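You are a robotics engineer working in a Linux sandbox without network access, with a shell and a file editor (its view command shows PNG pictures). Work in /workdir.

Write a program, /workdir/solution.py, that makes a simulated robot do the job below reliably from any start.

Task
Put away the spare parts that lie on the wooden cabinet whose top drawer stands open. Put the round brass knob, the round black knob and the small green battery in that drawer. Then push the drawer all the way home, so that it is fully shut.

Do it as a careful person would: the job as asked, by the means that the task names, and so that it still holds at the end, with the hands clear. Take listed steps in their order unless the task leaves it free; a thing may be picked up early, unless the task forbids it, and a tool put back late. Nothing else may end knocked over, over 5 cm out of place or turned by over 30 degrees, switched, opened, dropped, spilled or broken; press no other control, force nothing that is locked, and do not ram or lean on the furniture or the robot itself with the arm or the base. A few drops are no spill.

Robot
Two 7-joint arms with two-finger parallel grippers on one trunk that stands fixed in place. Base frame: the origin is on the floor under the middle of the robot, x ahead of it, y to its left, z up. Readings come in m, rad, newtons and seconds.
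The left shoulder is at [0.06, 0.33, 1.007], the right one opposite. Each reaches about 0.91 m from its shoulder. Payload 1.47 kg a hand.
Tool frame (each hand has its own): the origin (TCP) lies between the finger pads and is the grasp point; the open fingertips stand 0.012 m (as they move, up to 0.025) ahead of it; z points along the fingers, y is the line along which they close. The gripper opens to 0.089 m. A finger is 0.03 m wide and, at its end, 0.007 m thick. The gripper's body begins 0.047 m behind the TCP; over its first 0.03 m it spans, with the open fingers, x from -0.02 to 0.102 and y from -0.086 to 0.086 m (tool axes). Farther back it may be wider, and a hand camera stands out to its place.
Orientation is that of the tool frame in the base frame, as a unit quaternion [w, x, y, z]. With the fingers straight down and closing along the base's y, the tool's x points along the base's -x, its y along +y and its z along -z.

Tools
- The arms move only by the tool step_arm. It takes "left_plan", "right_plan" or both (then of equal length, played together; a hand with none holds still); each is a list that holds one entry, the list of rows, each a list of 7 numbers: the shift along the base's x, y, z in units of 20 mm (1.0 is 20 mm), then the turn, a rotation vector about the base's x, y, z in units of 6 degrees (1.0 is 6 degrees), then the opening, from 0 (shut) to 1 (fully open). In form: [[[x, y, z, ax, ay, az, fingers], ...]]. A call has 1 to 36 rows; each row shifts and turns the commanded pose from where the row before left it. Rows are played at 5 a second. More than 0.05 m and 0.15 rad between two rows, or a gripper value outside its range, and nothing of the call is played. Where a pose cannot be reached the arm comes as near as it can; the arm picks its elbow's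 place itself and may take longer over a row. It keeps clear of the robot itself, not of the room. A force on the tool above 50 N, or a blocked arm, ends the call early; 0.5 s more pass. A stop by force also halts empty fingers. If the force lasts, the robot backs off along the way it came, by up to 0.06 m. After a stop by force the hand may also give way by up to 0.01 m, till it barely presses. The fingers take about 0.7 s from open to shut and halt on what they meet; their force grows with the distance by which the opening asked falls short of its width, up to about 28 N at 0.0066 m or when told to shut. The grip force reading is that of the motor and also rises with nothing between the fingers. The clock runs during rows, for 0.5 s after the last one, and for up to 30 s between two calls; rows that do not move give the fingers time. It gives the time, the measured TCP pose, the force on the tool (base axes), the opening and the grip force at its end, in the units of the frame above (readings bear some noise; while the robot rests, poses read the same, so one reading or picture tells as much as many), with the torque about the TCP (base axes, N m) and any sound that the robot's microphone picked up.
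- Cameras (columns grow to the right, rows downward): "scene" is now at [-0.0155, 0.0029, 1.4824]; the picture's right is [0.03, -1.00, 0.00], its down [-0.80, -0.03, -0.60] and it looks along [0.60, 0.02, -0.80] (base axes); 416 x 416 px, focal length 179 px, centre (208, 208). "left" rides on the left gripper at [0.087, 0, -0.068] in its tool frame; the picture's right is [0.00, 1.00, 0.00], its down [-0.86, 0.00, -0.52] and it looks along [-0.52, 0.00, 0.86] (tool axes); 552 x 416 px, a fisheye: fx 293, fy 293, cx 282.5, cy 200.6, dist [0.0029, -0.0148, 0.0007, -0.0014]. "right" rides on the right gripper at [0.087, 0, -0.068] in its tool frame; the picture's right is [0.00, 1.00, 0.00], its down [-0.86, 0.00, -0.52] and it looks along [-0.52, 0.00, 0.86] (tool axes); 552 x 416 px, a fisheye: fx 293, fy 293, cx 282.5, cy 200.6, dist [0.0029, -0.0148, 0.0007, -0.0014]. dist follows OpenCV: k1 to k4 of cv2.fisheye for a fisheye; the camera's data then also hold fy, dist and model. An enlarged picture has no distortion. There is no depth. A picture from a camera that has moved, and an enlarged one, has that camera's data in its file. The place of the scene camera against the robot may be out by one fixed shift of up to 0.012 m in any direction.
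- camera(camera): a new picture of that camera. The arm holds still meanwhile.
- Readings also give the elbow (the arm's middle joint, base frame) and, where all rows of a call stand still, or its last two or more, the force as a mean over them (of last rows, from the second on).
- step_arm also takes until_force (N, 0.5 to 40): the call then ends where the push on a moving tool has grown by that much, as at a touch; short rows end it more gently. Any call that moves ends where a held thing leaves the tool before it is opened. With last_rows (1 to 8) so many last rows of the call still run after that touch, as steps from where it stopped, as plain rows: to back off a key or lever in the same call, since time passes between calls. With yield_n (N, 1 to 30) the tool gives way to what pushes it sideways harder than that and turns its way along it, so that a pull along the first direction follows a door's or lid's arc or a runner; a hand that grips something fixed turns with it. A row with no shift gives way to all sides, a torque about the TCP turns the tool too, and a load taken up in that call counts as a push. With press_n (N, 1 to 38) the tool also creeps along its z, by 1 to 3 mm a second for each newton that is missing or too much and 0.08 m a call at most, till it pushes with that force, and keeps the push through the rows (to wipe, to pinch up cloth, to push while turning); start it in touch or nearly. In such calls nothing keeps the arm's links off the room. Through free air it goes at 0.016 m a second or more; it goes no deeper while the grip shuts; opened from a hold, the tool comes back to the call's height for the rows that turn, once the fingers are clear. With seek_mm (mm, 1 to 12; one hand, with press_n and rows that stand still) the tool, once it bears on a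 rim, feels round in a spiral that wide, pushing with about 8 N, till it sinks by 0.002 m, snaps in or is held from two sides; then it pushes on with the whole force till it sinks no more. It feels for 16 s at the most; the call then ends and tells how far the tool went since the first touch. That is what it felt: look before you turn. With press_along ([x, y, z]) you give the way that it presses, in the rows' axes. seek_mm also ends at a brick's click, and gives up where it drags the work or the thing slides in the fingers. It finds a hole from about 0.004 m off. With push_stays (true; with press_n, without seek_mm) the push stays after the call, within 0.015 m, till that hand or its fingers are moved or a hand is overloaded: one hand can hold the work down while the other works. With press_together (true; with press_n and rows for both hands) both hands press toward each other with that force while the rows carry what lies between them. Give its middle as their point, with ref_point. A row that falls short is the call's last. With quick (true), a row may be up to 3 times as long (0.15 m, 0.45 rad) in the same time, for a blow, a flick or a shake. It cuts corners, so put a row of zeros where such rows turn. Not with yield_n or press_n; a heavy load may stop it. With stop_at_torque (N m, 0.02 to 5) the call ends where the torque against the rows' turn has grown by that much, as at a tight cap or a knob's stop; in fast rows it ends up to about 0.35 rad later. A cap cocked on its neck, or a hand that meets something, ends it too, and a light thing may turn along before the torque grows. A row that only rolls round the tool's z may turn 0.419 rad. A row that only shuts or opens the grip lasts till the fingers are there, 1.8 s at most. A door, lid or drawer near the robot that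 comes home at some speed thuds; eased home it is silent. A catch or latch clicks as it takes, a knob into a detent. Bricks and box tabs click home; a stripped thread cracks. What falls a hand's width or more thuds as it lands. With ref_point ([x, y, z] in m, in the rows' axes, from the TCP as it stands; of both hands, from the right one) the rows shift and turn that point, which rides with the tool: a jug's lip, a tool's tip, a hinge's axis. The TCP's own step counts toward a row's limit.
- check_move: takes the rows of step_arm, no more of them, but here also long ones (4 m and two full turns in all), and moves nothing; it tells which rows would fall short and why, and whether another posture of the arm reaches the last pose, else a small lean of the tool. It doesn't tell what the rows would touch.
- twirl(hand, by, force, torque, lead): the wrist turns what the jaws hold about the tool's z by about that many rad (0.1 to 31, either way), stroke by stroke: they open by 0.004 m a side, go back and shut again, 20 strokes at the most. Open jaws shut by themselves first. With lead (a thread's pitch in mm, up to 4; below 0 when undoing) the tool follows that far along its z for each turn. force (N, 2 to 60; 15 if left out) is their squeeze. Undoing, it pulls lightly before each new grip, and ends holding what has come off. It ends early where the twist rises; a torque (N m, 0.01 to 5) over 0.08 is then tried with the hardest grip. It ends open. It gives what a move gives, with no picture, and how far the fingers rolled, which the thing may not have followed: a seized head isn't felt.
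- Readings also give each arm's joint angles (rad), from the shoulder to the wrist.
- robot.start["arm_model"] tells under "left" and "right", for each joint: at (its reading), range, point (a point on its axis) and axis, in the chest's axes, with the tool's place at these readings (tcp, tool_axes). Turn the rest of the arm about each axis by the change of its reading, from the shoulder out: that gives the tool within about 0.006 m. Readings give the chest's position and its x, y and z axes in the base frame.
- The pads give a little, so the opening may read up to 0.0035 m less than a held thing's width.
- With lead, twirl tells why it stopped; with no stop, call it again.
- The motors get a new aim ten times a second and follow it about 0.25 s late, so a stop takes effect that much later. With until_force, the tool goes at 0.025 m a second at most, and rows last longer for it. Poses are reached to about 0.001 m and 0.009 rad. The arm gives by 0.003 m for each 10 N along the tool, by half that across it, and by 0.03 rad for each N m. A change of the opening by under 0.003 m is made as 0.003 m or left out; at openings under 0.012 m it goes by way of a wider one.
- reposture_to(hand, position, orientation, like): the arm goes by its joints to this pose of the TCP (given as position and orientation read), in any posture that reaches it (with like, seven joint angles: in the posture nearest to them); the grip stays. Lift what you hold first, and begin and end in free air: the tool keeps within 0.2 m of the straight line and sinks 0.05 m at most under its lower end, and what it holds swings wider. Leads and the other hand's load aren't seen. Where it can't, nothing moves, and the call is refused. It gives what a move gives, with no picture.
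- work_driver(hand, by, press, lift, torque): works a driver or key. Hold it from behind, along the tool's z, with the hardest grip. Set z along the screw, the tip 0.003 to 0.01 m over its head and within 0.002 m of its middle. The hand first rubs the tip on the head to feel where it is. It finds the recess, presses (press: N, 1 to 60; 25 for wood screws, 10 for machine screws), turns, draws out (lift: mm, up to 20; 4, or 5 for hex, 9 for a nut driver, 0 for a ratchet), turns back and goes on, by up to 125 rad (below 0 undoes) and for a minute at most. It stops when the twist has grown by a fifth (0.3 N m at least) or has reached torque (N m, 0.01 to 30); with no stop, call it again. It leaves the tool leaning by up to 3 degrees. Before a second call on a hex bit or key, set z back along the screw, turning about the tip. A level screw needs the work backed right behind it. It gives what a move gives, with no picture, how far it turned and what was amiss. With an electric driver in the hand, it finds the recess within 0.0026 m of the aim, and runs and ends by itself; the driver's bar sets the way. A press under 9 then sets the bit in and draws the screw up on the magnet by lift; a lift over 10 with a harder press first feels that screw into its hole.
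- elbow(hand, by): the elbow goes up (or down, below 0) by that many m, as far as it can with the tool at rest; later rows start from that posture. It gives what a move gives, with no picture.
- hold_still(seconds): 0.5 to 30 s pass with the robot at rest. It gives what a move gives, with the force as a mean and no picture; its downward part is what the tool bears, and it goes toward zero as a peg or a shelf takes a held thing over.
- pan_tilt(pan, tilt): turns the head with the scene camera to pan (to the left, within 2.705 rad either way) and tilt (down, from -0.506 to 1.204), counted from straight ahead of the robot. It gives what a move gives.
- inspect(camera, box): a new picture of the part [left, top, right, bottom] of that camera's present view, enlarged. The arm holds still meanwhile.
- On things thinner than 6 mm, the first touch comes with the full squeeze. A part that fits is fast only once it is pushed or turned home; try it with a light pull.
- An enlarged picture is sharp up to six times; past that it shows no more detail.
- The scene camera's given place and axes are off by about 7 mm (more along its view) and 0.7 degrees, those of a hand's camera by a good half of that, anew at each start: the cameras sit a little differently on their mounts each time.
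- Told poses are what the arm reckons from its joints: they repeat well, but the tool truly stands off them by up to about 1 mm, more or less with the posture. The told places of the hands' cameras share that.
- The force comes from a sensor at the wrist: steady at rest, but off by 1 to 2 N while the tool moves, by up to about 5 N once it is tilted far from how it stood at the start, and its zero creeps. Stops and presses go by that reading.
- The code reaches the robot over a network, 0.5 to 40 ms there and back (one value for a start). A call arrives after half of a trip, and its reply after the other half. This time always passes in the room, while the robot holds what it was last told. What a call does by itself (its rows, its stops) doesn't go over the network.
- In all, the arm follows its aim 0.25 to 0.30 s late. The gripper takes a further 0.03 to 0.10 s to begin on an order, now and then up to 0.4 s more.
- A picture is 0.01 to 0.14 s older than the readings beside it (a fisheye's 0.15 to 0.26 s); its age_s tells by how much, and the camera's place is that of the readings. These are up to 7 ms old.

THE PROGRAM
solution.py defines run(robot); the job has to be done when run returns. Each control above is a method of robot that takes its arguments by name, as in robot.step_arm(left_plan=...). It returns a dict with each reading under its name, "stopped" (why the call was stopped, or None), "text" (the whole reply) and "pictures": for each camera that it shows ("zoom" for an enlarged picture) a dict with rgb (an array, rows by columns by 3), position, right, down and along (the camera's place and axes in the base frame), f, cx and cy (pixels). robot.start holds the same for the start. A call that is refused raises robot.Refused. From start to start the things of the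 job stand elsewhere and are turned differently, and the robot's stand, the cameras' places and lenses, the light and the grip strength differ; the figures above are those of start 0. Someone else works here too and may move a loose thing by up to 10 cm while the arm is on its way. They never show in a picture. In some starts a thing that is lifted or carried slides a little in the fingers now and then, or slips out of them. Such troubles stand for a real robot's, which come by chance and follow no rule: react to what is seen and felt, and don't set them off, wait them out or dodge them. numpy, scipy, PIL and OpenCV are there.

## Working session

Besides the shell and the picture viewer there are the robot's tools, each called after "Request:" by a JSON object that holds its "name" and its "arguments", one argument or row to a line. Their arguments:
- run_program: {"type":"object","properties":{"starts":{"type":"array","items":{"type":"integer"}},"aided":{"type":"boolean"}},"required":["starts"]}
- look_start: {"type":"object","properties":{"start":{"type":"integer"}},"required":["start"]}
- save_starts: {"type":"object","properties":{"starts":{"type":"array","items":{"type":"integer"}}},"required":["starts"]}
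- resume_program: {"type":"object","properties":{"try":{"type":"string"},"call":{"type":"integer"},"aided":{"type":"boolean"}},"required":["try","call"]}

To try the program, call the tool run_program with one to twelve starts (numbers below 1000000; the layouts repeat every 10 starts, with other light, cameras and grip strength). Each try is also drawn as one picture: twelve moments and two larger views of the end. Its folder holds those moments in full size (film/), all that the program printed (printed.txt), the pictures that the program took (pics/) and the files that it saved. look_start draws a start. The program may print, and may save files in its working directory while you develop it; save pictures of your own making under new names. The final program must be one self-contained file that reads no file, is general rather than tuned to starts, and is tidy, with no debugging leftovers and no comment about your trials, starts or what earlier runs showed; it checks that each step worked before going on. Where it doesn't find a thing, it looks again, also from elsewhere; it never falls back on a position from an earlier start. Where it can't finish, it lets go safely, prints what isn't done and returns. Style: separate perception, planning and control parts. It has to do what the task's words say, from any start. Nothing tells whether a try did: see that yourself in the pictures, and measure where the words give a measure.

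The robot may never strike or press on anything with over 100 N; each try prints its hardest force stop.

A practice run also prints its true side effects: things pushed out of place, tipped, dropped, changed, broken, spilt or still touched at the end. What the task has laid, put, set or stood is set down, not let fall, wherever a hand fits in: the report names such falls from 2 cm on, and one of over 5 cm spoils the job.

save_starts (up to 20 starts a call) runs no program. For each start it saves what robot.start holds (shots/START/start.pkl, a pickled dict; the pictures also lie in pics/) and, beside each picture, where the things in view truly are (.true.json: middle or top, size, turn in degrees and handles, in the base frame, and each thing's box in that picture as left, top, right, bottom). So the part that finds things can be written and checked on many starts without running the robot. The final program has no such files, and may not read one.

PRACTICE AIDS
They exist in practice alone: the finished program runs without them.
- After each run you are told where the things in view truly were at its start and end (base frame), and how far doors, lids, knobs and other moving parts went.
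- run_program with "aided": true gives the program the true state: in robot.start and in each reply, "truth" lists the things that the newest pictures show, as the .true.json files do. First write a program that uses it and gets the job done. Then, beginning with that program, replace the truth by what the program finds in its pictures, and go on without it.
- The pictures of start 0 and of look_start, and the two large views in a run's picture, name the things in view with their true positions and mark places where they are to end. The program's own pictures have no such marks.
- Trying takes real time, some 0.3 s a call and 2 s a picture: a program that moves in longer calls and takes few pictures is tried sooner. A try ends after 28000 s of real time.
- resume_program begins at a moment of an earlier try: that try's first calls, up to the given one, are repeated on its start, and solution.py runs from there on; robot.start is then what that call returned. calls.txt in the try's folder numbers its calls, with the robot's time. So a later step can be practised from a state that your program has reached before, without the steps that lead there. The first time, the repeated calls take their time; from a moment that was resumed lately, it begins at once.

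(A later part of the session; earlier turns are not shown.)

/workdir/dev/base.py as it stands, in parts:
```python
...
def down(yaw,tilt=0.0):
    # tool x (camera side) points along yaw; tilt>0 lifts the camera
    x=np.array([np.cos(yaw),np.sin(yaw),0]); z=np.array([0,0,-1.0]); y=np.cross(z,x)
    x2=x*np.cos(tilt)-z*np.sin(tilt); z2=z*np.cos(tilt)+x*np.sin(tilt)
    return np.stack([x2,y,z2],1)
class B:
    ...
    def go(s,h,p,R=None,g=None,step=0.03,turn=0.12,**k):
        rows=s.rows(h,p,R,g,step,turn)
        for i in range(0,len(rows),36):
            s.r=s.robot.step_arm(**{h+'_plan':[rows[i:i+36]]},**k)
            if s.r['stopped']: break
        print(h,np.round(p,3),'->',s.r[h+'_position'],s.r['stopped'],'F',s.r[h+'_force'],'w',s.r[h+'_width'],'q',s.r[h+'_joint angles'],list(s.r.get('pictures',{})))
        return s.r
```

View /workdir/dev/o.png

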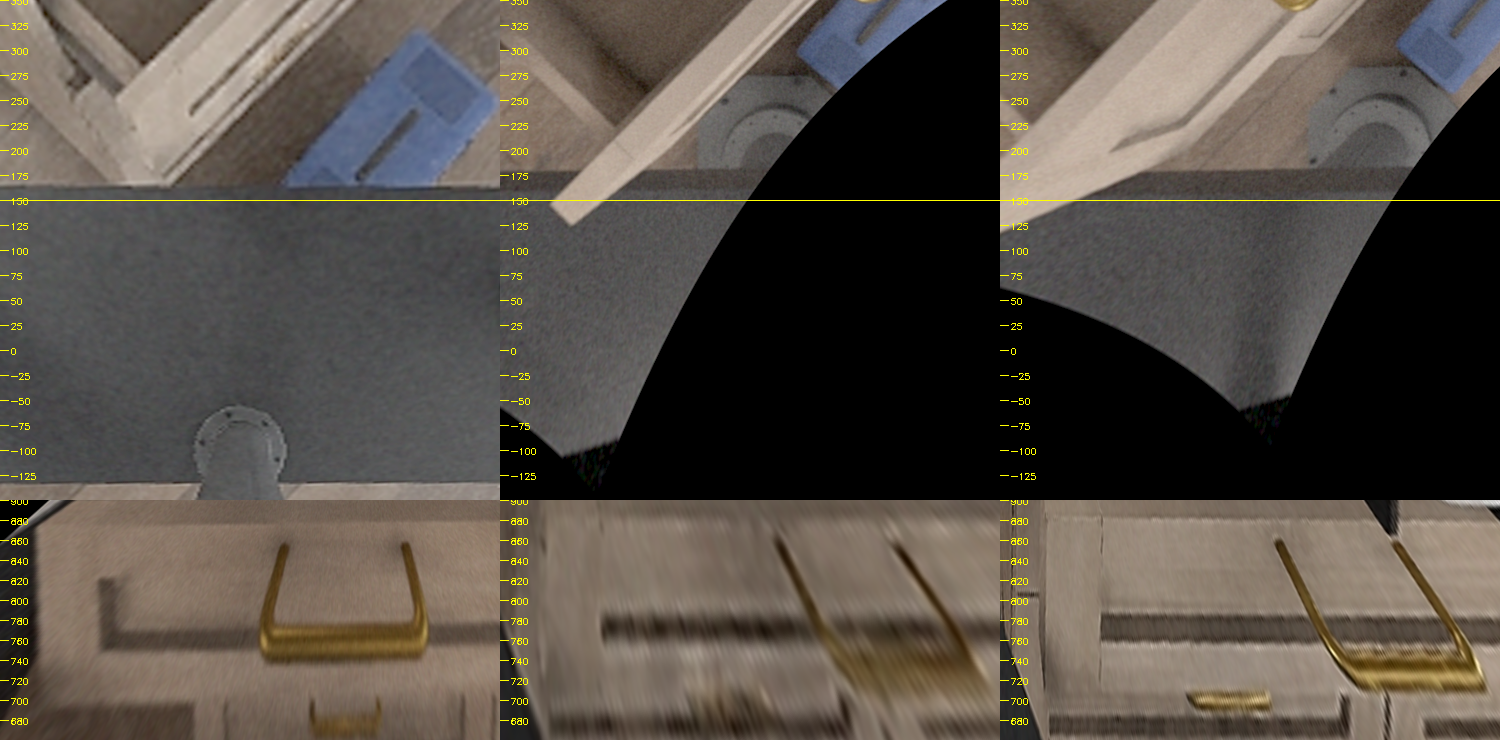

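```bash
cd /workdir; cat > dev/e2.py <<'E'
def run(robot):
    b=B(robot)
    T={t['name']:t for t in robot.start['truth']}
    H=np.array(T['bar drawer cabinet top drawer']['handles'][0]); a=np.array([1,1,0])/2**.5; t=np.array([1,-1,0])/2**.5; z=np.array([0,0,1.])
    H[2]=0
    def P(u,v,h): return H+t*u+a*v+z*h
    def uvw(h='right'):
        p=np.array(b.r[h+'_position']); return np.round([(p-H)@t,(p-H)@a,p[2]],4)
    def quat(R): q=Rot.from_matrix(R).as_quat(); return [float(q[3]),*map(float,q[:3])]
    b.r=robot.reposture_to(hand='left',position=[0.33,0.55,1.12],orientation=quat(down(0.68)),like=[-0.68,-0.6,0,1.0,0,1.5,0]); print(b.r['left_joint angles'],b.r['clock'],b.r['left_elbow'])
    b.r=robot.reposture_to(hand='right',position=[0.40,-0.3,1.12],orientation=quat(down(0.1)),like=[0.1,-0.6,0,1.0,0,1.5,0]); print(b.r['right_joint angles'],b.r['clock'],b.r['right_elbow'])
    A=down(np.radians(-45)); Bv=down(np.radians(45))
    b.go('right',P(0,0.0,0.92),A,g=0.4)
    robot.camera(camera='right')
    b.go('right',P(0,0.0,0.855),A,until_force=5)
    b.go('right',P(0,0.0,0.855),A,g=0)
    b.r=robot.hold_still(seconds=0.5); print(b.r['right_force'],b.r['right_width'],b.r['right_grip_force'])
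    robot.camera(camera='right')
    for k in range(1,5):
        b.go('right',P(0,-0.025*k,0.855),A,step=0.005)
        print(uvw(),[x['now'] for x in b.r.get('truth',[]) if 'now' in x])
    b.go('right',P(0,-0.1,0.855),A,g=0.4)
    b.go('right',P(0,-0.1,0.95),A)
    def probe(name,R,g,hs,v0):
        b.go('right',P(0,v0,0.95),R,g=g)
        for h in hs:
            b.go('right',P(0,v0,h),R)
            b.r=robot.step_arm(right_plan=[[[*map(float,a*0.004/0.02),0,0,0,g]]*36],until_force=2.5)
            print('PROBE',name,g,h,uvw(),b.r['stopped'],b.r['right_force'],b.r['right_ft_torque'],b.r['right_width'])
            b.go('right',P(0,v0,h),R)
        b.go('right',P(0,v0,0.95),R)
    probe('A',A,0.0,[0.89,0.82,0.80,0.78],0.07)
    probe('A',A,0.36,[0.83,0.82,0.81,0.80,0.79,0.775],0.07)
    probe('A',A,0.5,[0.81,0.80,0.79],0.07)
    probe('Bcam',Bv,0.36,[0.88,0.82,0.80,0.785,0.77],0.04)
    probe('Bback',down(np.radians(-100)),0.36,[0.80,0.775],0.09)
    b.go('right',P(0,0.07,0.80),A,g=0)
    b.go('right',P(0,0.07,0.73),A,until_force=3); print('floor',uvw())
    robot.camera(camera='right'); robot.inspect(camera='scene',box=[150,130,300,280])
    b.go('right',P(0,0.07,0.95),A)
    b.go('right',P(0,0.25,0.92),A)
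    b.go('right',P(0,0.25,0.87),A,until_force=3); print('top',uvw())
    b.go('right',P(0,0.25,0.95),A)
E
cat dev/base.py dev/e2.py > solution.py
```

```text
(no output)
```

Request:
{"name": "run_program", "arguments": {
  "starts": [3],
  "aided": true
}}

```text
start 3: the program ran to its end; ended at 170 s after 92 calls; force stops 0; side effects: none; picture: runs/004_start3/film.png
truly, at the start (base frame, m): cabinet knob middle [0.81, 0.163, 0.892], turned 66.0 degrees; bar drawer cabinet top drawer middle [0.663, 0.072, 0.757], slid to 0.12 (shut 0.0, open 0.44); fresh battery middle [0.689, 0.389, 0.884], turned -70.0 degrees; black knob middle [0.6, 0.078, 0.892], turned 163.0 degrees
truly, at the end (base frame, m): cabinet knob middle [0.81, 0.163, 0.892], turned 66.0 degrees; bar drawer cabinet top drawer middle [0.592, 0.001, 0.757], slid to 0.2196 (shut 0.0, open 0.44); fresh battery middle [0.689, 0.389, 0.884], turned -70.0 degrees; black knob middle [0.6, 0.078, 0.892], turned 163.0 degrees; flat pencil middle [0.731, 0.287, 0.879], turned 135.0 degrees; bar drawer cabinet middle drawer middle [0.749, 0.158, 0.512], slid to 0.0 (shut 0.0, open 0.44)
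truly, parts that move: bar drawer cabinet top drawer slides from 0 (shut) to 440 (open) mm: 120 at the start, 120 to 221.7 on the way, 219.6 at the end; bar drawer cabinet middle drawer slides from 0 (shut) to 440 (open) mm: 0 at the start, 0 to 0 on the way, 0 at the end
293] []
right [ 0.544 -0.047  0.8  ] -> [0.5431, -0.0484, 0.7996] None F [-0.2, 0.2, -0.1] w 0.0321 q [0.478, 0.508, 0.054, 1.862, -0.038, 0.77, 2.3] []
PROBE Bback 0.36 0.8 [6.000e-04 1.362e-01 8.009e-01] stopped in row 14 (right hand): the force on the tool changed by as much as was asked; the commanded pose now lies on the row's line, as far along as the tool got [-0.9, -0.7, 0.3] [0.06, -0.12, -0.03] 0.0321
right [ 0.544 -0.047  0.8  ] -> [0.5428, -0.0472, 0.7998] None F [0.0, -0.4, -0.3] w 0.0321 q [0.489, 0.511, 0.047, 1.854, -0.037, 0.78, 2.295] []
right [ 0.544 -0.047  0.775] -> [0.5445, -0.0471, 0.7755] None F [0.6, 0.2, 0.4] w 0.0321 q [0.49, 0.56, 0.042, 1.855, -0.035, 0.728, 2.3] []
PROBE Bback 0.36 0.775 [-1.000e-04  1.230e-01  7.744e-01] stopped in row 10 (right hand): the force on the tool changed by as much as was asked; the commanded pose now lies on the row's line, as far along as the tool got [-0.3, -0.1, -0.4] [0.01, -0.05, 0.01] 0.0321
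right [ 0.544 -0.047  0.775] -> [0.5435, -0.0486, 0.7756] None F [0.0, 0.0, 0.0] w 0.0321 q [0.492, 0.557, 0.037, 1.864, -0.028, 0.721, 2.295] []
right [ 0.544 -0.047  0.95 ] -> [0.5435, -0.0468, 0.9506] None F [0.1, 0.0, 0.1] w 0.0321 q [0.497, 0.314, 0.037, 1.686, -0.012, 1.141, 2.278] []
right [ 0.529 -0.062  0.8  ] -> [0.5295, -0.0607, 0.7991] None F [-0.2, 0.1, -0.3] w 0.0 q [0.377, 0.464, 0.154, 1.941, -0.099, 0.745, 1.372] []
right [ 0.529 -0.062  0.73 ] -> [0.5295, -0.0617, 0.7564] stopped in row 3 (right hand): the force on the tool changed by as much as was asked; the commanded pose now lies on the row's line, as far along as the tool got F [-0.1, 0.0, 0.0] w 0.0 q [0.389, 0.55, 0.134, 1.95, -0.115, 0.649, 1.384] []
floor [1.000e-04 6.990e-02 7.564e-01]
right [ 0.529 -0.062  0.95 ] -> [0.5289, -0.0615, 0.9496] None F [-0.2, 0.0, -0.4] w 0.0 q [0.372, 0.25, 0.164, 1.78, -0.044, 1.115, 1.335] []
right [0.657 0.066 0.92 ] -> [0.6483, 0.0563, 0.9231] None F [0.0, -0.4, 0.0] w 0.0 q [0.56, 1.161, 0.12, 0.363, -0.113, 1.621, 1.389] []
right [0.657 0.066 0.87 ] -> [0.6519, 0.0607, 0.9006] stopped in row 2 (right hand): the force on the tool changed by as much as was asked; the commanded pose now lies on the row's line, as far along as the tool got F [-0.2, -0.3, 0.3] w 0.0 q [0.553, 1.121, 0.117, 0.503, -0.108, 1.518, 1.396] []
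top [1.000e-04 2.430e-01 9.006e-01]
right [0.657 0.066 0.95 ] -> [0.6517, 0.0607, 0.9024] None F [-0.2, 0.0, -0.2] w 0.0 q [0.559, 1.166, 0.12, 0.415, -0.113, 1.562, 1.395] []
```

```bash
cd /workdir; head -22 runs/004_start3/printed.txt | cut -c1-200; grep PROBE runs/004_start3/printed.txt | sed 's/stopped in row.*tool got/STOP/'; cat > dev/mont.py <<'E'
import cv2,glob,sys,numpy as np
w=int(sys.argv[1]); n=int(sys.argv[2]); ims=[]
for f in sys.argv[3:]:
    im=cv2.imread(f); s=w/max(im.shape[:2]); im=cv2.resize(im,None,fx=s,fy=s,interpolation=cv2.INTER_AREA if s<1 else cv2.INTER_CUBIC); ims.append((im,f))
h=max(i.shape[0] for i,_ in ims); out=[]
for im,f in ims:
    c=np.zeros((h,w,3),np.uint8); c[:im.shape[0],:im.shape[1]]=im[:h,:w]; p=f.split('/'); cv2.putText(c,(p[1] if len(p)>2 else '')+' '+p[-1][:-4],(3,14),0,0.45,(0,255,255),1); out.append(c)
while len(out)%n: out.append(np.zeros_like(out[0]))
cv2.imwrite('dev/o.png',np.vstack([np.hstack(out[i:i+n]) for i in range(0,len(out),n)]))
E
python3 dev/mont.py 416 4 $(ls runs/004_start3/pics/*.png | grep -v /000_)
```

```text
[-0.681, -0.419, -0.002, 2.009, 0.0, 1.553, -0.003] 3.4 [0.0049, 0.2851, 1.296]
[0.084, -0.445, 0.003, 2.028, 0.002, 1.559, -0.016] 6.9 [-0.0181, -0.3361, 1.2941]
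right [ 0.48  -0.111  0.92 ] -> [0.4802, -0.1104, 0.9202] None F [-0.1, 0.1, 0.0] w 0.036 q [0.127, 0.073, 0.363, 2.1, -0.033, 0.981, 1.292] []
right [ 0.48  -0.111  0.855] -> [0.479, -0.1113, 0.8551] None F [-0.3, -0.1, 0.3] w 0.036 q [0.136, 0.168, 0.351, 2.196, -0.077, 0.785, 1.319] []
right [ 0.48  -0.111  0.855] -> [0.4804, -0.1108, 0.8554] None F [0.4, 1.9, 0.2] w 0.0096 q [0.14, 0.175, 0.349, 2.185, -0.089, 0.794, 1.326] []
[0.1, 2.5, 0.2] 0.0096 28.1
right [ 0.462 -0.129  0.855] -> [0.4634, -0.1277, 0.8554] None F [0.4, 3.2, 0.7] w 0.0096 q [0.122, 0.103, 0.347, 2.274, -0.052, 0.77, 1.281] []
[ 1.000e-04 -2.350e-02  8.554e-01] [0.1447]
right [ 0.445 -0.146  0.855] -> [0.4456, -0.1458, 0.8551] None F [0.8, 3.2, 2.5] w 0.0096 q [0.106, 0.028, 0.339, 2.361, -0.012, 0.752, 1.236] []
[ 3.000e-04 -4.890e-02  8.551e-01] [0.1698]
right [ 0.427 -0.164  0.855] -> [0.4267, -0.1643, 0.8553] None F [0.9, 2.9, 2.4] w 0.0099 q [0.098, -0.049, 0.326, 2.445, 0.017, 0.749, 1.194] []
[ 0.     -0.0754  0.8553] [0.1965]
right [ 0.409 -0.182  0.855] -> [0.4089, -0.1822, 0.8552] None F [2.0, 2.4, 3.0] w 0.0099 q [0.094, -0.131, 0.307, 2.531, 0.059, 0.735, 1.141] []
[ 1.000e-04 -1.006e-01  8.552e-01] [0.2216]
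right [ 0.409 -0.182  0.855] -> [0.4086, -0.183, 0.8524] None F [-0.1, -0.4, 0.2] w 0.0351 q [0.091, -0.124, 0.309, 2.534, 0.058, 0.726, 1.171] []
right [ 0.409 -0.182  0.95 ] -> [0.4087, -0.182, 0.9511] None F [0.1, -0.4, -0.2] w 0.0351 q [0.101, -0.298, 0.279, 2.382, 0.096, 1.047, 1.108] []
right [ 0.529 -0.062  0.95 ] -> [0.5303, -0.0607, 0.9499] None F [-0.1, -0.2, 0.4] w 0.0 q [0.187, 0.272, 0.374, 1.768, -0.106, 1.124, 1.379] []
right [ 0.529 -0.062  0.89 ] -> [0.529, -0.062, 0.8903] None F [-0.2, 0.4, 0.0] w 0.0 q [0.199, 0.33, 0.356, 1.868, -0.143, 0.97, 1.398] []
PROBE A 0.0 0.89 [4.000e-04 1.640e-01 8.896e-01] stopped in row 26 (right hand): the force on the tool changed by as much as was asked; the commanded pose now lies on the row's line, as far along as t
right [ 0.529 -0.062  0.89 ] -> [0.5286, -0.0614, 0.8895] None F [0.1, -0.2, -0.1] w 0.0 q [0.208, 0.326, 0.344, 1.874, -0.129, 0.962, 1.395] []
right [ 0.529 -0.062  0.82 ] -> [0.53, -0.0609, 0.8205] None F [-0.2, 0.0, 0.2] w 0.0 q [0.232, 0.442, 0.311, 1.925, -0.18, 0.803, 1.428] []
PROBE A 0.0 0.82 [-1.000e-04  1.254e-01  8.200e-01] stopped in row 16 (right hand): the force on the tool changed by as much as was asked; the commanded pose now lies on the row's line, as far along a
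PROBE A 0.0 0.89 [4.000e-04 1.640e-01 8.896e-01] STOP [-0.6, -1.0, 0.4] [0.05, -0.02, 0.0] 0.0
PROBE A 0.0 0.82 [-1.000e-04  1.254e-01  8.200e-01] STOP [0.2, -0.4, 0.1] [0.04, 0.03, 0.0] 0.0
PROBE A 0.0 0.8 [-3.000e-04  1.259e-01  8.004e-01] STOP [-1.1, -1.0, 0.6] [0.1, -0.12, 0.0] 0.0
PROBE A 0.0 0.78 [-1.000e-04  1.266e-01  7.794e-01] STOP [-0.2, 0.1, 0.1] [-0.03, -0.02, 0.0] 0.0
PROBE A 0.36 0.83 [1.000e-04 1.103e-01 8.294e-01] STOP [-0.3, -0.5, 0.3] [0.05, -0.03, 0.01] 0.0321
PROBE A 0.36 0.82 [-0.0009  0.1109  0.8206] STOP [-0.5, -0.2, 0.4] [0.0, -0.06, 0.0] 0.0321
PROBE A 0.36 0.81 [6.000e-04 1.109e-01 8.094e-01] STOP [-0.8, -0.7, -0.9] [-0.01, 0.0, 0.01] 0.0315
PROBE A 0.36 0.8 [-7.000e-04  1.162e-01  7.997e-01] STOP [-1.1, -0.5, 0.1] [0.01, -0.09, 0.01] 0.0321
PROBE A 0.36 0.79 [1.000e-04 1.227e-01 7.891e-01] STOP [-1.1, -1.1, -1.0] [0.06, -0.03, 0.0] 0.0315
PROBE A 0.36 0.775 [2.000e-04 1.268e-01 7.753e-01] STOP [-1.3, -1.3, 1.3] [0.15, -0.15, 0.0] 0.0321
PROBE A 0.5 0.81 [-3.000e-04  1.058e-01  8.101e-01] STOP [-0.7, -0.7, 0.6] [0.05, -0.07, 0.0] 0.0447
PROBE A 0.5 0.8 [3.000e-04 1.093e-01 8.007e-01] STOP [-1.0, -0.4, -0.3] [0.01, -0.07, 0.01] 0.0447
PROBE A 0.5 0.79 [0.0009 0.1175 0.7894] STOP [-0.9, -0.8, -0.3] [0.07, -0.08, 0.01] 0.0447
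PROBE Bcam 0.36 0.88 [-1.000e-04  1.621e-01  8.811e-01] STOP [-0.8, -0.5, 0.7] [-0.02, -0.02, 0.01] 0.0321
PROBE Bcam 0.36 0.82 [1.000e-04 1.489e-01 8.201e-01] STOP [-0.3, -0.1, 0.3] [0.01, -0.05, 0.02] 0.0321
PROBE Bcam 0.36 0.8 [7.000e-04 7.440e-02 8.003e-01] STOP [-0.2, 0.0, 0.1] [-0.01, -0.03, 0.02] 0.0321
PROBE Bcam 0.36 0.785 [0.001  0.0694 0.7848] STOP [0.0, -0.3, -0.1] [0.03, -0.01, 0.02] 0.0321
PROBE Bcam 0.36 0.77 [-3.000e-04  7.240e-02  7.689e-01] STOP [-0.2, 0.4, -0.7] [-0.1, 0.02, 0.03] 0.0321
PROBE Bback 0.36 0.8 [6.000e-04 1.362e-01 8.009e-01] STOP [-0.9, -0.7, 0.3] [0.06, -0.12, -0.03] 0.0321
PROBE Bback 0.36 0.775 [-1.000e-04  1.230e-01  7.744e-01] STOP [-0.3, -0.1, -0.4] [0.01, -0.05, 0.01] 0.0321
```

View /workdir/dev/o.png

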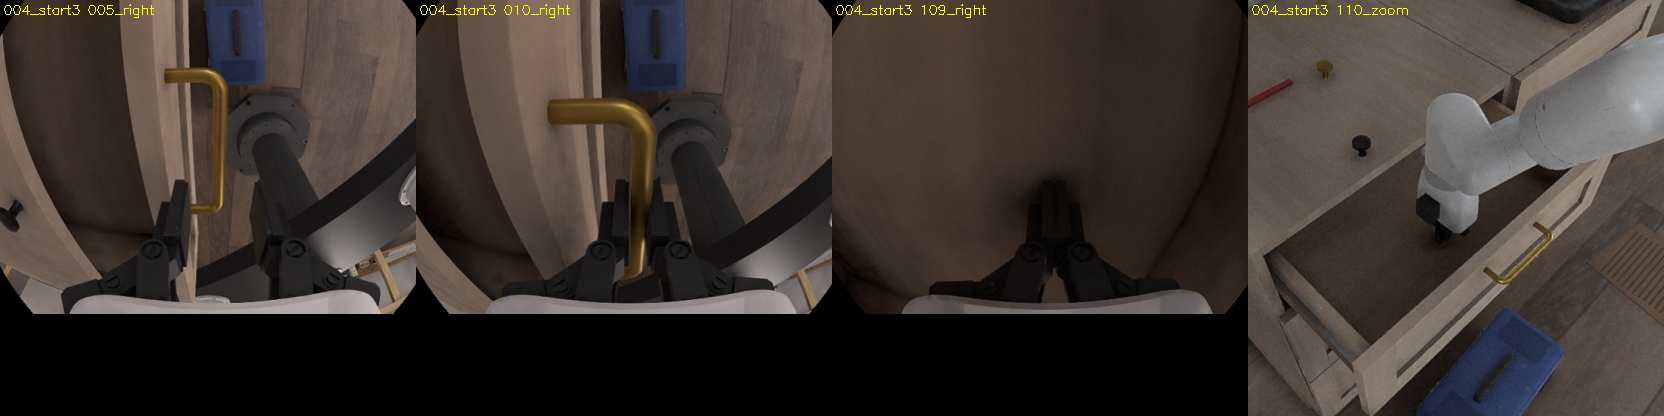

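```bash
cd /workdir; cat > dev/e3.py <<'E'
import numpy as np, pickle
from collections import namedtuple
from scipy.spatial.transform import Rotation
UP=np.array([0,0,1.0])
def heading(y): return np.array([np.cos(y),np.sin(y),0.0])
class Pose(namedtuple('Pose','position yaw tilt')):
    @property
    def axes(s):
        x=heading(s.yaw)*np.cos(s.tilt)+UP*np.sin(s.tilt); z=heading(s.yaw)*np.sin(s.tilt)-UP*np.cos(s.tilt)
        return np.stack([x,np.cross(z,x),z],1)
SH={'left':np.array([0.06,0.33,1.007]),'right':np.array([0.06,-0.33,1.007])}
def stretch(h,p):
    z=p.axes[:,2]; w=p.position-0.247*z-SH[h]; a=w@z
    return np.hypot(np.linalg.norm(w-a*z)-0.076,a)
def cam_pose(c,yaw,tilt):
    p=Pose(np.zeros(3),yaw,tilt); return Pose(c-p.axes@[0.087,0,-0.068],yaw,tilt)
class Arm:
    def __init__(s,robot,h,st): s.robot=robot; s.h=h; s.st=st; s.g=1.0
    def read(s,k): return s.st['r'][s.h+'_'+k]
    def R(s): q=s.read('orientation'); return Rotation.from_quat([*q[1:],q[0]]).as_matrix()
    def pose(s):
        R=s.R(); y=R[:,1]; yaw=np.arctan2(y[0],-y[1]); return Pose(np.array(s.read('position')),yaw,np.arctan2(R[2,0],-R[2,2]))
    def rows(s,way,step):
        a=s.pose(); p,R=a.position,s.R(); rows=[]
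        for b in way:
            n=int(np.ceil(max(1e-6,np.linalg.norm(b.position-a.position)/step,np.hypot(b.yaw-a.yaw,b.tilt-a.tilt)/0.13)))
            for k in range(1,n+1):
                m=Pose(*[x+(y-x)*k/n for x,y in zip(a,b)])
                rows.append([*map(float,(m.position-p)/0.02),*map(float,Rotation.from_matrix(m.axes@R.T).as_rotvec()/np.radians(6)),s.g]); p,R=m.position,m.axes
            a=b
        return rows
    def move(s,*way,w=None,step=0.03,tag='',**k):
        if w is not None: s.g=float(min(1,w/0.0888))
        rows=s.rows(way,step)
        for i in range(0,len(rows),36):
            s.st['r']=r=s.robot.step_arm(**{s.h+'_plan':[rows[i:i+36]]},**k)
            if r['stopped']: break
        print(tag,s.h,r['clock'],np.round(way[-1].position,3),'err',np.round(1000*(s.pose().position-way[-1].position)),(r['stopped'] or '')[:110],'F',s.read('force'),'w',s.read('width'),'q',np.round(s.read('joint angles'),1),'ez',s.read('elbow')[2],r.get('sound',''))
        return r['stopped']
    def park(s):
        sg=1 if s.h=='left' else -1
        p=Pose(np.array([0.33,sg*0.55,1.12]),sg*0.68,0); q=Rotation.from_matrix(p.axes).as_quat()
        s.st['r']=s.robot.reposture_to(hand=s.h,position=p.position.tolist(),orientation=[float(q[3]),*map(float,q[:3])],like=[-0.68,-0.42,0,2.0,0,1.55,0])
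        print('park',s.h,s.st['r']['clock'],s.read('joint angles'),s.st['r']['stopped'])
def run(robot):
    st={'r':robot.start}; A={h:Arm(robot,h,st) for h in SH}; log=[]; T={}
    def shot(tag,cam,box=None):
        r=robot.inspect(camera=cam,box=box) if box else robot.camera(camera=cam)
        for t in r['truth']: T[t['name']]=t
        pic=r['pictures']['zoom' if box else cam]
        log.append(dict(tag=tag,cam=cam,pic=pic,truth=dict(T),read={k:v for k,v in st['r'].items() if k.startswith(('left','right'))}))
        pickle.dump(log,open('log.pkl','wb'))
    for h in A: A[h].park()
    st['r']=robot.pan_tilt(pan=0.15,tilt=0.8)
    shot('scene','scene'); shot('zoom','scene',[108,120,308,320])
    H=np.array(T['bar drawer cabinet top drawer']['handles'][0]); V=heading(np.pi/4); U=heading(-np.pi/4); O=H+0.1775*V; O[2]=0.876
    def P(u,v,z): return O+u*U+v*V+z*UP
    R=A['right']; d=np.radians
    R.move(cam_pose(P(0,-0.15,0.25),d(45),d(31)),tag='view1'); shot('front','right')
    R.move(cam_pose(P(0,0.02,0.25),d(45),d(31)),tag='view2'); shot('edge','right')
    corner=P(-0.303,-0.1375,0)[0]; pull=min(0.06,(corner-0.165)/0.7071); gap=0.1175+pull; print('pull',pull)
    R.move(Pose(P(0,-0.1775,0.04),d(-45),0),w=0.035,tag='overh'); shot('handle','right')
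    R.move(Pose(P(0,-0.1775,-0.021),d(-45),0),until_force=5)
    R.move(R.pose(),w=0)
    R.move(Pose(P(0,-0.1775-pull,-0.021),d(-45),0),until_force=30,step=0.004,tag='pull')
    R.move(R.pose(),w=0.035)
    R.move(Pose(P(0,-0.1775-pull,0.08),d(-45),0))
    slots={'left':[-0.17,-0.08,0.01],'right':[0.10,0.01,-0.08]}; last=R
    for name in ['black knob','cabinet knob','fresh battery']:
      for attempt in range(4):
        c=np.array(T[name]['centre']); h=min(SH,key=lambda h:np.linalg.norm(SH[h]-c)); a=A[h]
        if a is not last:
            last.move(last.pose()._replace(position=last.pose().position*[1,1,0]+[0,0,1.05])); last.park(); last=a
        rad=np.arctan2(*(c-SH[h])[1::-1])
        a.move(cam_pose(c*[1,1,0]+[0,0,0.876+0.21],rad,d(28)),w=0.0888,tag='look'); shot('look '+name,h)
        c=np.array(T[name]['centre']); yaw=rad
        if 'batt' in name: yaw=rad+(d(T[name]['yaw'])-rad+np.pi/2)%np.pi-np.pi/2
        for tilt in d([0,10,20,30,40]):
            hz=0.0245*np.cos(tilt)+0.015*np.sin(tilt)+0.004; cz=0.009 if 'batt' in name else 0.024
            g=Pose(c*[1,1,0]+[0,0,0.876+hz]-heading(yaw)*np.tan(tilt)*(hz-cz),yaw,tilt)
            pre=g._replace(position=g.position-0.05*g.axes[:,2]); up=g._replace(position=g.position+0.04*UP)
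            if max(stretch(h,x) for x in (g,pre,up))<0.63: break
        a.move(pre,w=0.06,tag='pre'); shot('pre '+name,h)
        if np.linalg.norm(np.array(T[name]['centre'])-c)>0.004: print('MOVED',name,c,T[name]['centre']); continue
        a.move(g,until_force=4,tag='down'); shot('at '+name,h)
        if np.linalg.norm(np.array(T[name]['centre'])-c)>0.004: print('MOVED2',name,c,T[name]['centre']); a.move(pre); continue
        a.move(g,w=0,tag='grip'); w=a.read('width')
        u=slots[h][0]
        s=a.move(up,Pose(P(u,0.03,0.07),d(-20),0),tag='carry'); shot('held '+name,h)
        if not s: s=a.move(Pose(P(u,-gap/2,0.07),d(-20),0),Pose(P(u,-gap/2,-0.01),d(-20),0),tag='over')
        if not s: s=a.move(Pose(P(u,-gap/2,-0.14),d(-20),0),until_force=4,step=0.004,tag='lower'); 
        if a.read('width')<0.01 or (s and 'force' not in s):
            print('LOST',name,s); a.move(a.pose()._replace(position=a.pose().position*[1,1,0]+[0,0,0.98]),until_force=5); shot('lost '+name,h); shot('lostzoom','scene',[108,120,308,320]); print(T[name])
            if T[name]['centre'][2]>0.85: continue
            break
        for k in slots: slots[k]=[x for x in slots[k] if x!=u]
        a.move(a.pose(),w=a.read('width')+0.01,tag='open'); shot('released '+name,h)
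        a.move(Pose(P(u,-gap/2,-0.03),d(-20),0),until_force=5,tag='out')
        a.move(Pose(P(u,-gap/2,0.07),d(-20),0),tag='out2'); shot('above '+name,h)
        break
    if last is not R: last.move(last.pose()._replace(position=last.pose().position*[1,1,0]+[0,0,1.05])); last.park()
    R.move(cam_pose(P(0,-0.10,0.25),d(45),d(31)),w=0.0888,tag='inside'); shot('inside','right')
    v=-0.1775-pull-0.035
    R.move(Pose(P(0,v,0.04),d(-45),0),w=0)
    R.move(Pose(P(0,v,-0.02),d(-45),0),until_force=5)
    R.move(Pose(P(0,-0.055,-0.02),d(-45),0),until_force=20,step=0.005,tag='push'); print((R.pose().position-O)@V,st['r']['text'][-200:])
    R.move(Pose(P(0,-0.11,-0.02),d(-45),0),Pose(P(0,-0.11,0.06),d(-45),0))
    R.move(cam_pose(P(0,-0.03,0.2),d(45),d(31)),w=0.0888); shot('shut','right')
    R.park(); shot('endzoom','scene',[108,120,308,320])
E
cp dev/e3.py solution.py
```

```text
(no output)
```

Request:
{"name": "run_program", "arguments": {
  "starts": [0,3],
  "aided": true
}}

```text
start 0: the program ran to its end; ended at 140 s after 83 calls; force stops 0; side effects: none; picture: runs/005_start0/film.png
truly, at the start (base frame, m): cabinet knob middle [0.612, 0.118, 0.892], turned 110.0 degrees; bar drawer cabinet top drawer middle [0.557, 0.036, 0.757], slid to 0.12 (shut 0.0, open 0.44); fresh battery middle [0.374, 0.177, 0.884], turned -60.0 degrees; black knob middle [0.662, 0.052, 0.892], turned -170.0 degrees; flat pencil middle [0.574, 0.303, 0.879], turned 135.0 degrees
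truly, at the end (base frame, m): cabinet knob middle [0.503, 0.096, 0.748], turned 106.0 degrees; bar drawer cabinet top drawer middle [0.642, 0.121, 0.757], slid to -0.0 (shut 0.0, open 0.44); fresh battery middle [0.569, 0.035, 0.74], turned -21.0 degrees; black knob middle [0.438, 0.164, 0.748], turned 94.0 degrees; flat pencil middle [0.574, 0.303, 0.879], turned 135.0 degrees
truly, parts that move: bar drawer cabinet top drawer slides from 0 (shut) to 440 (open) mm: 120 at the start, -0 to 153.2 on the way, -0 at the end; bar drawer cabinet middle drawer slides from 0 (shut) to 440 (open) mm: 0 at the start, 0 to 0 on the way, 0 at the end
0.3  0.2  2.6  0.1  0.9 -0.7] ez 1.301 
grip left 89.6 [0.374 0.177 0.904] err [-1.  0. -0.]  F [-0.2, -0.1, 0.1] w 0.0259 q [ 0.2 -0.3  0.2  2.6  0.1  0.9 -0.7] ez 1.2999 
carry left 92.9 [ 0.528 -0.006  0.946] err [0. 0. 1.]  F [0.3, 0.1, -0.2] w 0.0259 q [ 0.3  0.4  0.4  1.6 -0.1  1.2  0.4] ez 1.2601 
over left 94.9 [ 0.454 -0.081  0.866] err [-1. -1.  1.]  F [-0.3, 0.0, -0.8] w 0.0259 q [ 0.5  0.5  0.4  1.8 -0.2  1.   0.6] ez 1.249 
lower left 101.1 [ 0.454 -0.081  0.736] err [-0.  0. 24.] stopped in row 29 (left hand): the force on the tool changed by as much as was asked; the commanded pose now l F [-0.1, 0.1, 0.1] w 0.0259 q [ 0.5  0.6  0.3  1.8 -0.3  0.7  0.7] ez 1.211 
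open left 103.2 [ 0.453 -0.081  0.76 ] err [-0.  0. -1.]  F [-0.1, 0.1, 0.0] w 0.0359 q [ 0.5  0.6  0.3  1.8 -0.3  0.7  0.7] ez 1.211 
out left 107.2 [ 0.454 -0.081  0.846] err [ 0. -0. -0.]  F [0.1, 0.0, -0.3] w 0.0359 q [ 0.5  0.5  0.4  1.8 -0.2  0.9  0.6] ez 1.241 
out2 left 108.6 [ 0.454 -0.081  0.946] err [-1. -0. -0.]  F [0.0, 0.2, -0.2] w 0.0359 q [ 0.5  0.4  0.4  1.7 -0.2  1.1  0.6] ez 1.262 
 left 110.1 [ 0.453 -0.081  1.05 ] err [-0. -1.  1.]  F [-0.1, 0.0, -0.1] w 0.0359 q [ 0.5  0.3  0.4  1.4 -0.1  1.4  0.5] ez 1.267 
park left 112.9 [-0.677, -0.415, 0.0, 2.007, -0.002, 1.553, 0.003] None
inside right 117.2 [ 0.401 -0.119  1.023] err [0. 0. 1.]  F [-0.6, 0.2, -0.6] w 0.0888 q [ 0.2 -0.7  0.3  2.6  0.6  0.7 -0.7] ez 1.269 
 right 120.3 [ 0.326 -0.194  0.916] err [-1.  1. -0.]  F [0.2, 0.2, -0.3] w 0.0 q [-0.4 -0.8  0.8  2.7  0.6  1.1  0.8] ez 1.244 
 right 123.2 [ 0.326 -0.194  0.856] err [ 0. -0. -0.]  F [-0.4, -0.1, 0.1] w 0.0 q [-0.4 -0.6  0.9  2.8  0.6  0.9  0.8] ez 1.263 
push right 132.2 [ 0.461 -0.059  0.856] err [-15. -13.  -1.] stopped in row 3 (right hand): the force on the tool changed by as much as was asked; the commanded pose now l F [-3.5, -2.7, 2.0] w 0.0 q [-1.4 -0.4  1.9  2.2  0.5  0.9  1. ] ez 1.2731 
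-0.07482809537171332 , 1.0]]
head pan, tilt: [0.152, 0.799]
stopped in row 3 (right hand): the force on the tool changed by as much as was asked; the commanded pose now lies on the row's line, as far along as the tool got
 right 134.5 [ 0.422 -0.098  0.936] err [-0.  0. -0.]  F [-0.4, 0.0, -0.4] w 0.0 q [-0.7 -0.3  1.2  2.2  0.3  1.   1.1] ez 1.2909 
 right 137.6 [ 0.45  -0.07   0.973] err [ 0.  1. -0.]  F [-0.6, 0.2, -0.2] w 0.0888 q [ 0.1 -0.3  0.5  2.5  0.6  0.4 -0.7] ez 1.2989 
park right 140.4 [-0.686, -0.421, 0.002, 2.012, 0.003, 1.548, -0.007] None

start 3: the program ran to its end; ended at 145 s after 81 calls; force stops 0; side effects: none; picture: runs/005_start3/film.png
truly, at the start (base frame, m): cabinet knob middle [0.81, 0.163, 0.892], turned 66.0 degrees; bar drawer cabinet top drawer middle [0.663, 0.072, 0.757], slid to 0.12 (shut 0.0, open 0.44); fresh battery middle [0.689, 0.389, 0.884], turned -70.0 degrees; black knob middle [0.6, 0.078, 0.892], turned 163.0 degrees
truly, at the end (base frame, m): cabinet knob middle [0.578, 0.125, 0.745], turned -61.0 degrees; bar drawer cabinet top drawer middle [0.748, 0.157, 0.757], slid to -0.0 (shut 0.0, open 0.44); fresh battery middle [0.618, 0.143, 0.74], turned -24.0 degrees; black knob middle [0.543, 0.213, 0.745], turned 148.0 degrees
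truly, parts that move: bar drawer cabinet top drawer slides from 0 (shut) to 440 (open) mm: 120 at the start, -0 to 180.3 on the way, -0 at the end; bar drawer cabinet middle drawer slides from 0 (shut) to 440 (open) mm: 0 at the start, 0 to 0 on the way, 0 at the end
.4, 0.2] w 0.0597 q [-0.4  0.7  0.5  1.4 -0.3  1.2 -1.1] ez 1.21 
grip left 96.1 [0.689 0.389 0.904] err [ 0. -0.  0.]  F [0.2, 0.1, 0.0] w 0.0261 q [-0.4  0.7  0.5  1.4 -0.3  1.2 -1.1] ez 1.2092 
carry left 99.2 [0.57  0.092 0.946] err [-0.  0. -1.]  F [0.0, 0.5, -0.4] w 0.0261 q [ 0.   0.4  0.5  1.7 -0.2  1.1  0.2] ez 1.265 
over left 101.2 [0.486 0.008 0.866] err [-0. -1. -0.]  F [0.1, 0.3, -0.4] w 0.0261 q [ 0.1  0.4  0.6  1.9 -0.2  0.9  0.5] ez 1.2631 
lower left 107.3 [0.486 0.008 0.736] err [ 0. -0. 29.] stopped in row 28 (left hand): the force on the tool changed by as much as was asked; the commanded pose now l F [0.1, 0.3, -0.3] w 0.0261 q [ 0.2  0.6  0.5  2.  -0.4  0.7  0.6] ez 1.23 
open left 108.3 [0.486 0.008 0.766] err [-0. -0. -0.]  F [0.0, 0.3, 0.1] w 0.036 q [ 0.2  0.6  0.5  2.  -0.4  0.7  0.6] ez 1.23 
out left 112.1 [0.486 0.008 0.846] err [-0. -0.  1.]  F [0.1, 0.4, 0.0] w 0.036 q [ 0.2  0.4  0.5  1.9 -0.3  0.9  0.5] ez 1.259 
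out2 left 113.5 [0.486 0.008 0.946] err [ 0.  0. -1.]  F [0.3, 0.4, -0.3] w 0.036 q [ 0.1  0.3  0.6  1.8 -0.2  1.1  0.4] ez 1.277 
 left 114.8 [0.486 0.008 1.05 ] err [ 0. -0. -0.]  F [0.2, -0.1, -0.3] w 0.036 q [ 0.2  0.2  0.6  1.6 -0.1  1.4  0.4] ez 1.282 
park left 116.5 [-0.691, -0.426, 0.0, 2.016, 0.003, 1.548, -0.009] None
inside right 121.2 [ 0.507 -0.084  1.023] err [-0. -2. -0.]  F [0.1, -0.1, 0.1] w 0.0888 q [ 0.1 -0.2  0.4  2.3  0.5  0.6 -0.7] ez 1.3029 
 right 124.7 [ 0.413 -0.178  0.916] err [-0. -0.  1.]  F [-0.2, 0.1, -0.5] w 0.0 q [-0.4 -0.3  0.7  2.4  0.3  1.   1. ] ez 1.298 
 right 127.7 [ 0.413 -0.178  0.856] err [-0.  0. -0.]  F [-0.1, 0.0, 0.1] w 0.0 q [-0.4 -0.2  0.8  2.5  0.2  0.7  1.1] ez 1.302 
push right 137.3 [ 0.567 -0.024  0.856] err [-14. -14.  -0.] stopped in row 7 (right hand): the force on the tool changed by as much as was asked; the commanded pose now l F [-1.7, -1.4, 0.7] w 0.0 q [-0.1  0.6  0.7  1.7 -0.4  1.   1.6] ez 1.231 
-0.07468667401547596  pan, tilt: [0.15, 0.799]
heard: click
stopped in row 7 (right hand): the force on the tool changed by as much as was asked; the commanded pose now lies on the row's line, as far along as the tool got
 right 139.1 [ 0.528 -0.063  0.936] err [ 0.  1. -0.]  F [-0.4, 0.1, 0.0] w 0.0 q [-0.2  0.3  0.8  1.8 -0.3  1.1  1.5] ez 1.2699 
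 right 142.2 [ 0.556 -0.035  0.973] err [ 0. -0.  1.]  F [-0.3, 0.3, -0.4] w 0.0888 q [-0.8  0.2  1.3  2.2 -0.1  0.4 -0.2] ez 1.2901 
park right 145.2 [-0.682, -0.419, -0.002, 2.009, 0.003, 1.552, -0.003] None
```

```bash
cd /workdir; sed -i 's/^UP=np.array(\[0,0,1.0\])/UP=np.array([0,0,1.0])\nimport builtins\ndef print(*a):\n    with open("trace.txt","a") as f: builtins.print(*a,file=f)/' dev/e3.py; cp dev/e3.py solution.py; grep -h "MOVED\|LOST\|^lower\|^pull\|^grip" runs/005_*/printed.txt | sed 's/stopped in row.*pose now l/STOP/' | cut -c1-130; ls runs/005_start0
```

```text
pull 0.03257094689285534
pull right 22.8 [ 0.351 -0.169  0.855] err [ 0. -0.  0.]  F [2.2, 1.7, 0.0] w 0.0096 q [-0.3 -0.4  0.8  2.7  0.4  0.8  1. ] ez 1.2
MOVED black knob [0.662 0.052 0.892] [0.697, 0.092, 0.892]
grip left 40.9 [0.73  0.131 0.907] err [ 2. -0.  8.]  F [0.8, 0.0, 6.8] w 0.0155 q [-0.   0.8  0.5  1.2 -0.4  1.1  0.1] ez 1.1831 
lower left 51.7 [0.326 0.047 0.736] err [ 1.  0. 36.] STOP F [-0.2, 0.1, 1.3] w 0.0155 q [-0.1  0.2  0.9  2.5 -0.3  0.5  0.7] ez 1
grip left 65.4 [0.583 0.097 0.904] err [-0.  0. -0.]  F [0.1, 0.2, 0.0] w 0.0314 q [-0.1  0.5  0.7  1.7 -0.3  1.1  0.2] ez 1.2479 
lower left 75.8 [ 0.39  -0.017  0.736] err [-0. -0. 24.] STOP F [0.0, 0.3, 0.8] w 0.0314 q [ 0.2  0.5  0.6  2.2 -0.5  0.6  0.8] ez
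grip left 89.6 [0.374 0.177 0.904] err [-1.  0. -0.]  F [-0.2, -0.1, 0.1] w 0.0259 q [ 0.2 -0.3  0.2  2.6  0.1  0.9 -0.7] ez 1.299
lower left 101.1 [ 0.454 -0.081  0.736] err [-0.  0. 24.] STOP F [-0.1, 0.1, 0.1] w 0.0259 q [ 0.5  0.6  0.3  1.8 -0.3  0.7  0.7] 
pull 0.06
pull right 24.1 [ 0.438 -0.153  0.855] err [1. 1. 0.]  F [2.6, 1.9, -0.2] w 0.0096 q [ 0.2 -0.   0.2  2.4 -0.   0.7  1.2] ez 1.299
MOVED black knob [0.6   0.078 0.892] [0.565, 0.163, 0.889]
grip left 43.6 [0.565 0.163 0.904] err [ 1. -0. -0.]  F [0.1, 0.0, -0.1] w 0.036 q [-0.3  0.3  0.6  1.9 -0.2  1.   0.2] ez 1.271 
lower left 52.9 [0.423 0.072 0.736] err [ 0. -0. 34.] STOP F [0.0, 0.5, 0.1] w 0.0351 q [-0.1  0.4  0.7  2.3 -0.4  0.6  0.6] ez 1.
grip left 67.4 [0.807 0.164 0.908] err [0. 0. 0.]  F [0.4, 0.1, 1.8] w 0.0315 q [-0.   0.9  0.5  1.  -0.5  0.9  0.2] ez 1.1411 
lower left 77.2 [0.486 0.008 0.736] err [ 0.  1. 38.] stopped in row 24 (left hand): the held thing left the tool; the commanded p
LOST cabinet knob stopped in row 24 (left hand): the held thing left the tool; the commanded pose is now the measured one
grip left 96.1 [0.689 0.389 0.904] err [ 0. -0.  0.]  F [0.2, 0.1, 0.0] w 0.0261 q [-0.4  0.7  0.5  1.4 -0.3  1.2 -1.1] ez 1.2092 
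lower left 107.3 [0.486 0.008 0.736] err [ 0. -0. 29.] STOP F [0.1, 0.3, -0.3] w 0.0261 q [ 0.2  0.6  0.5  2.  -0.4  0.7  0.6] ez 
calls.txt
film
film.png
log.pkl
pics
printed.txt
solution.py
```

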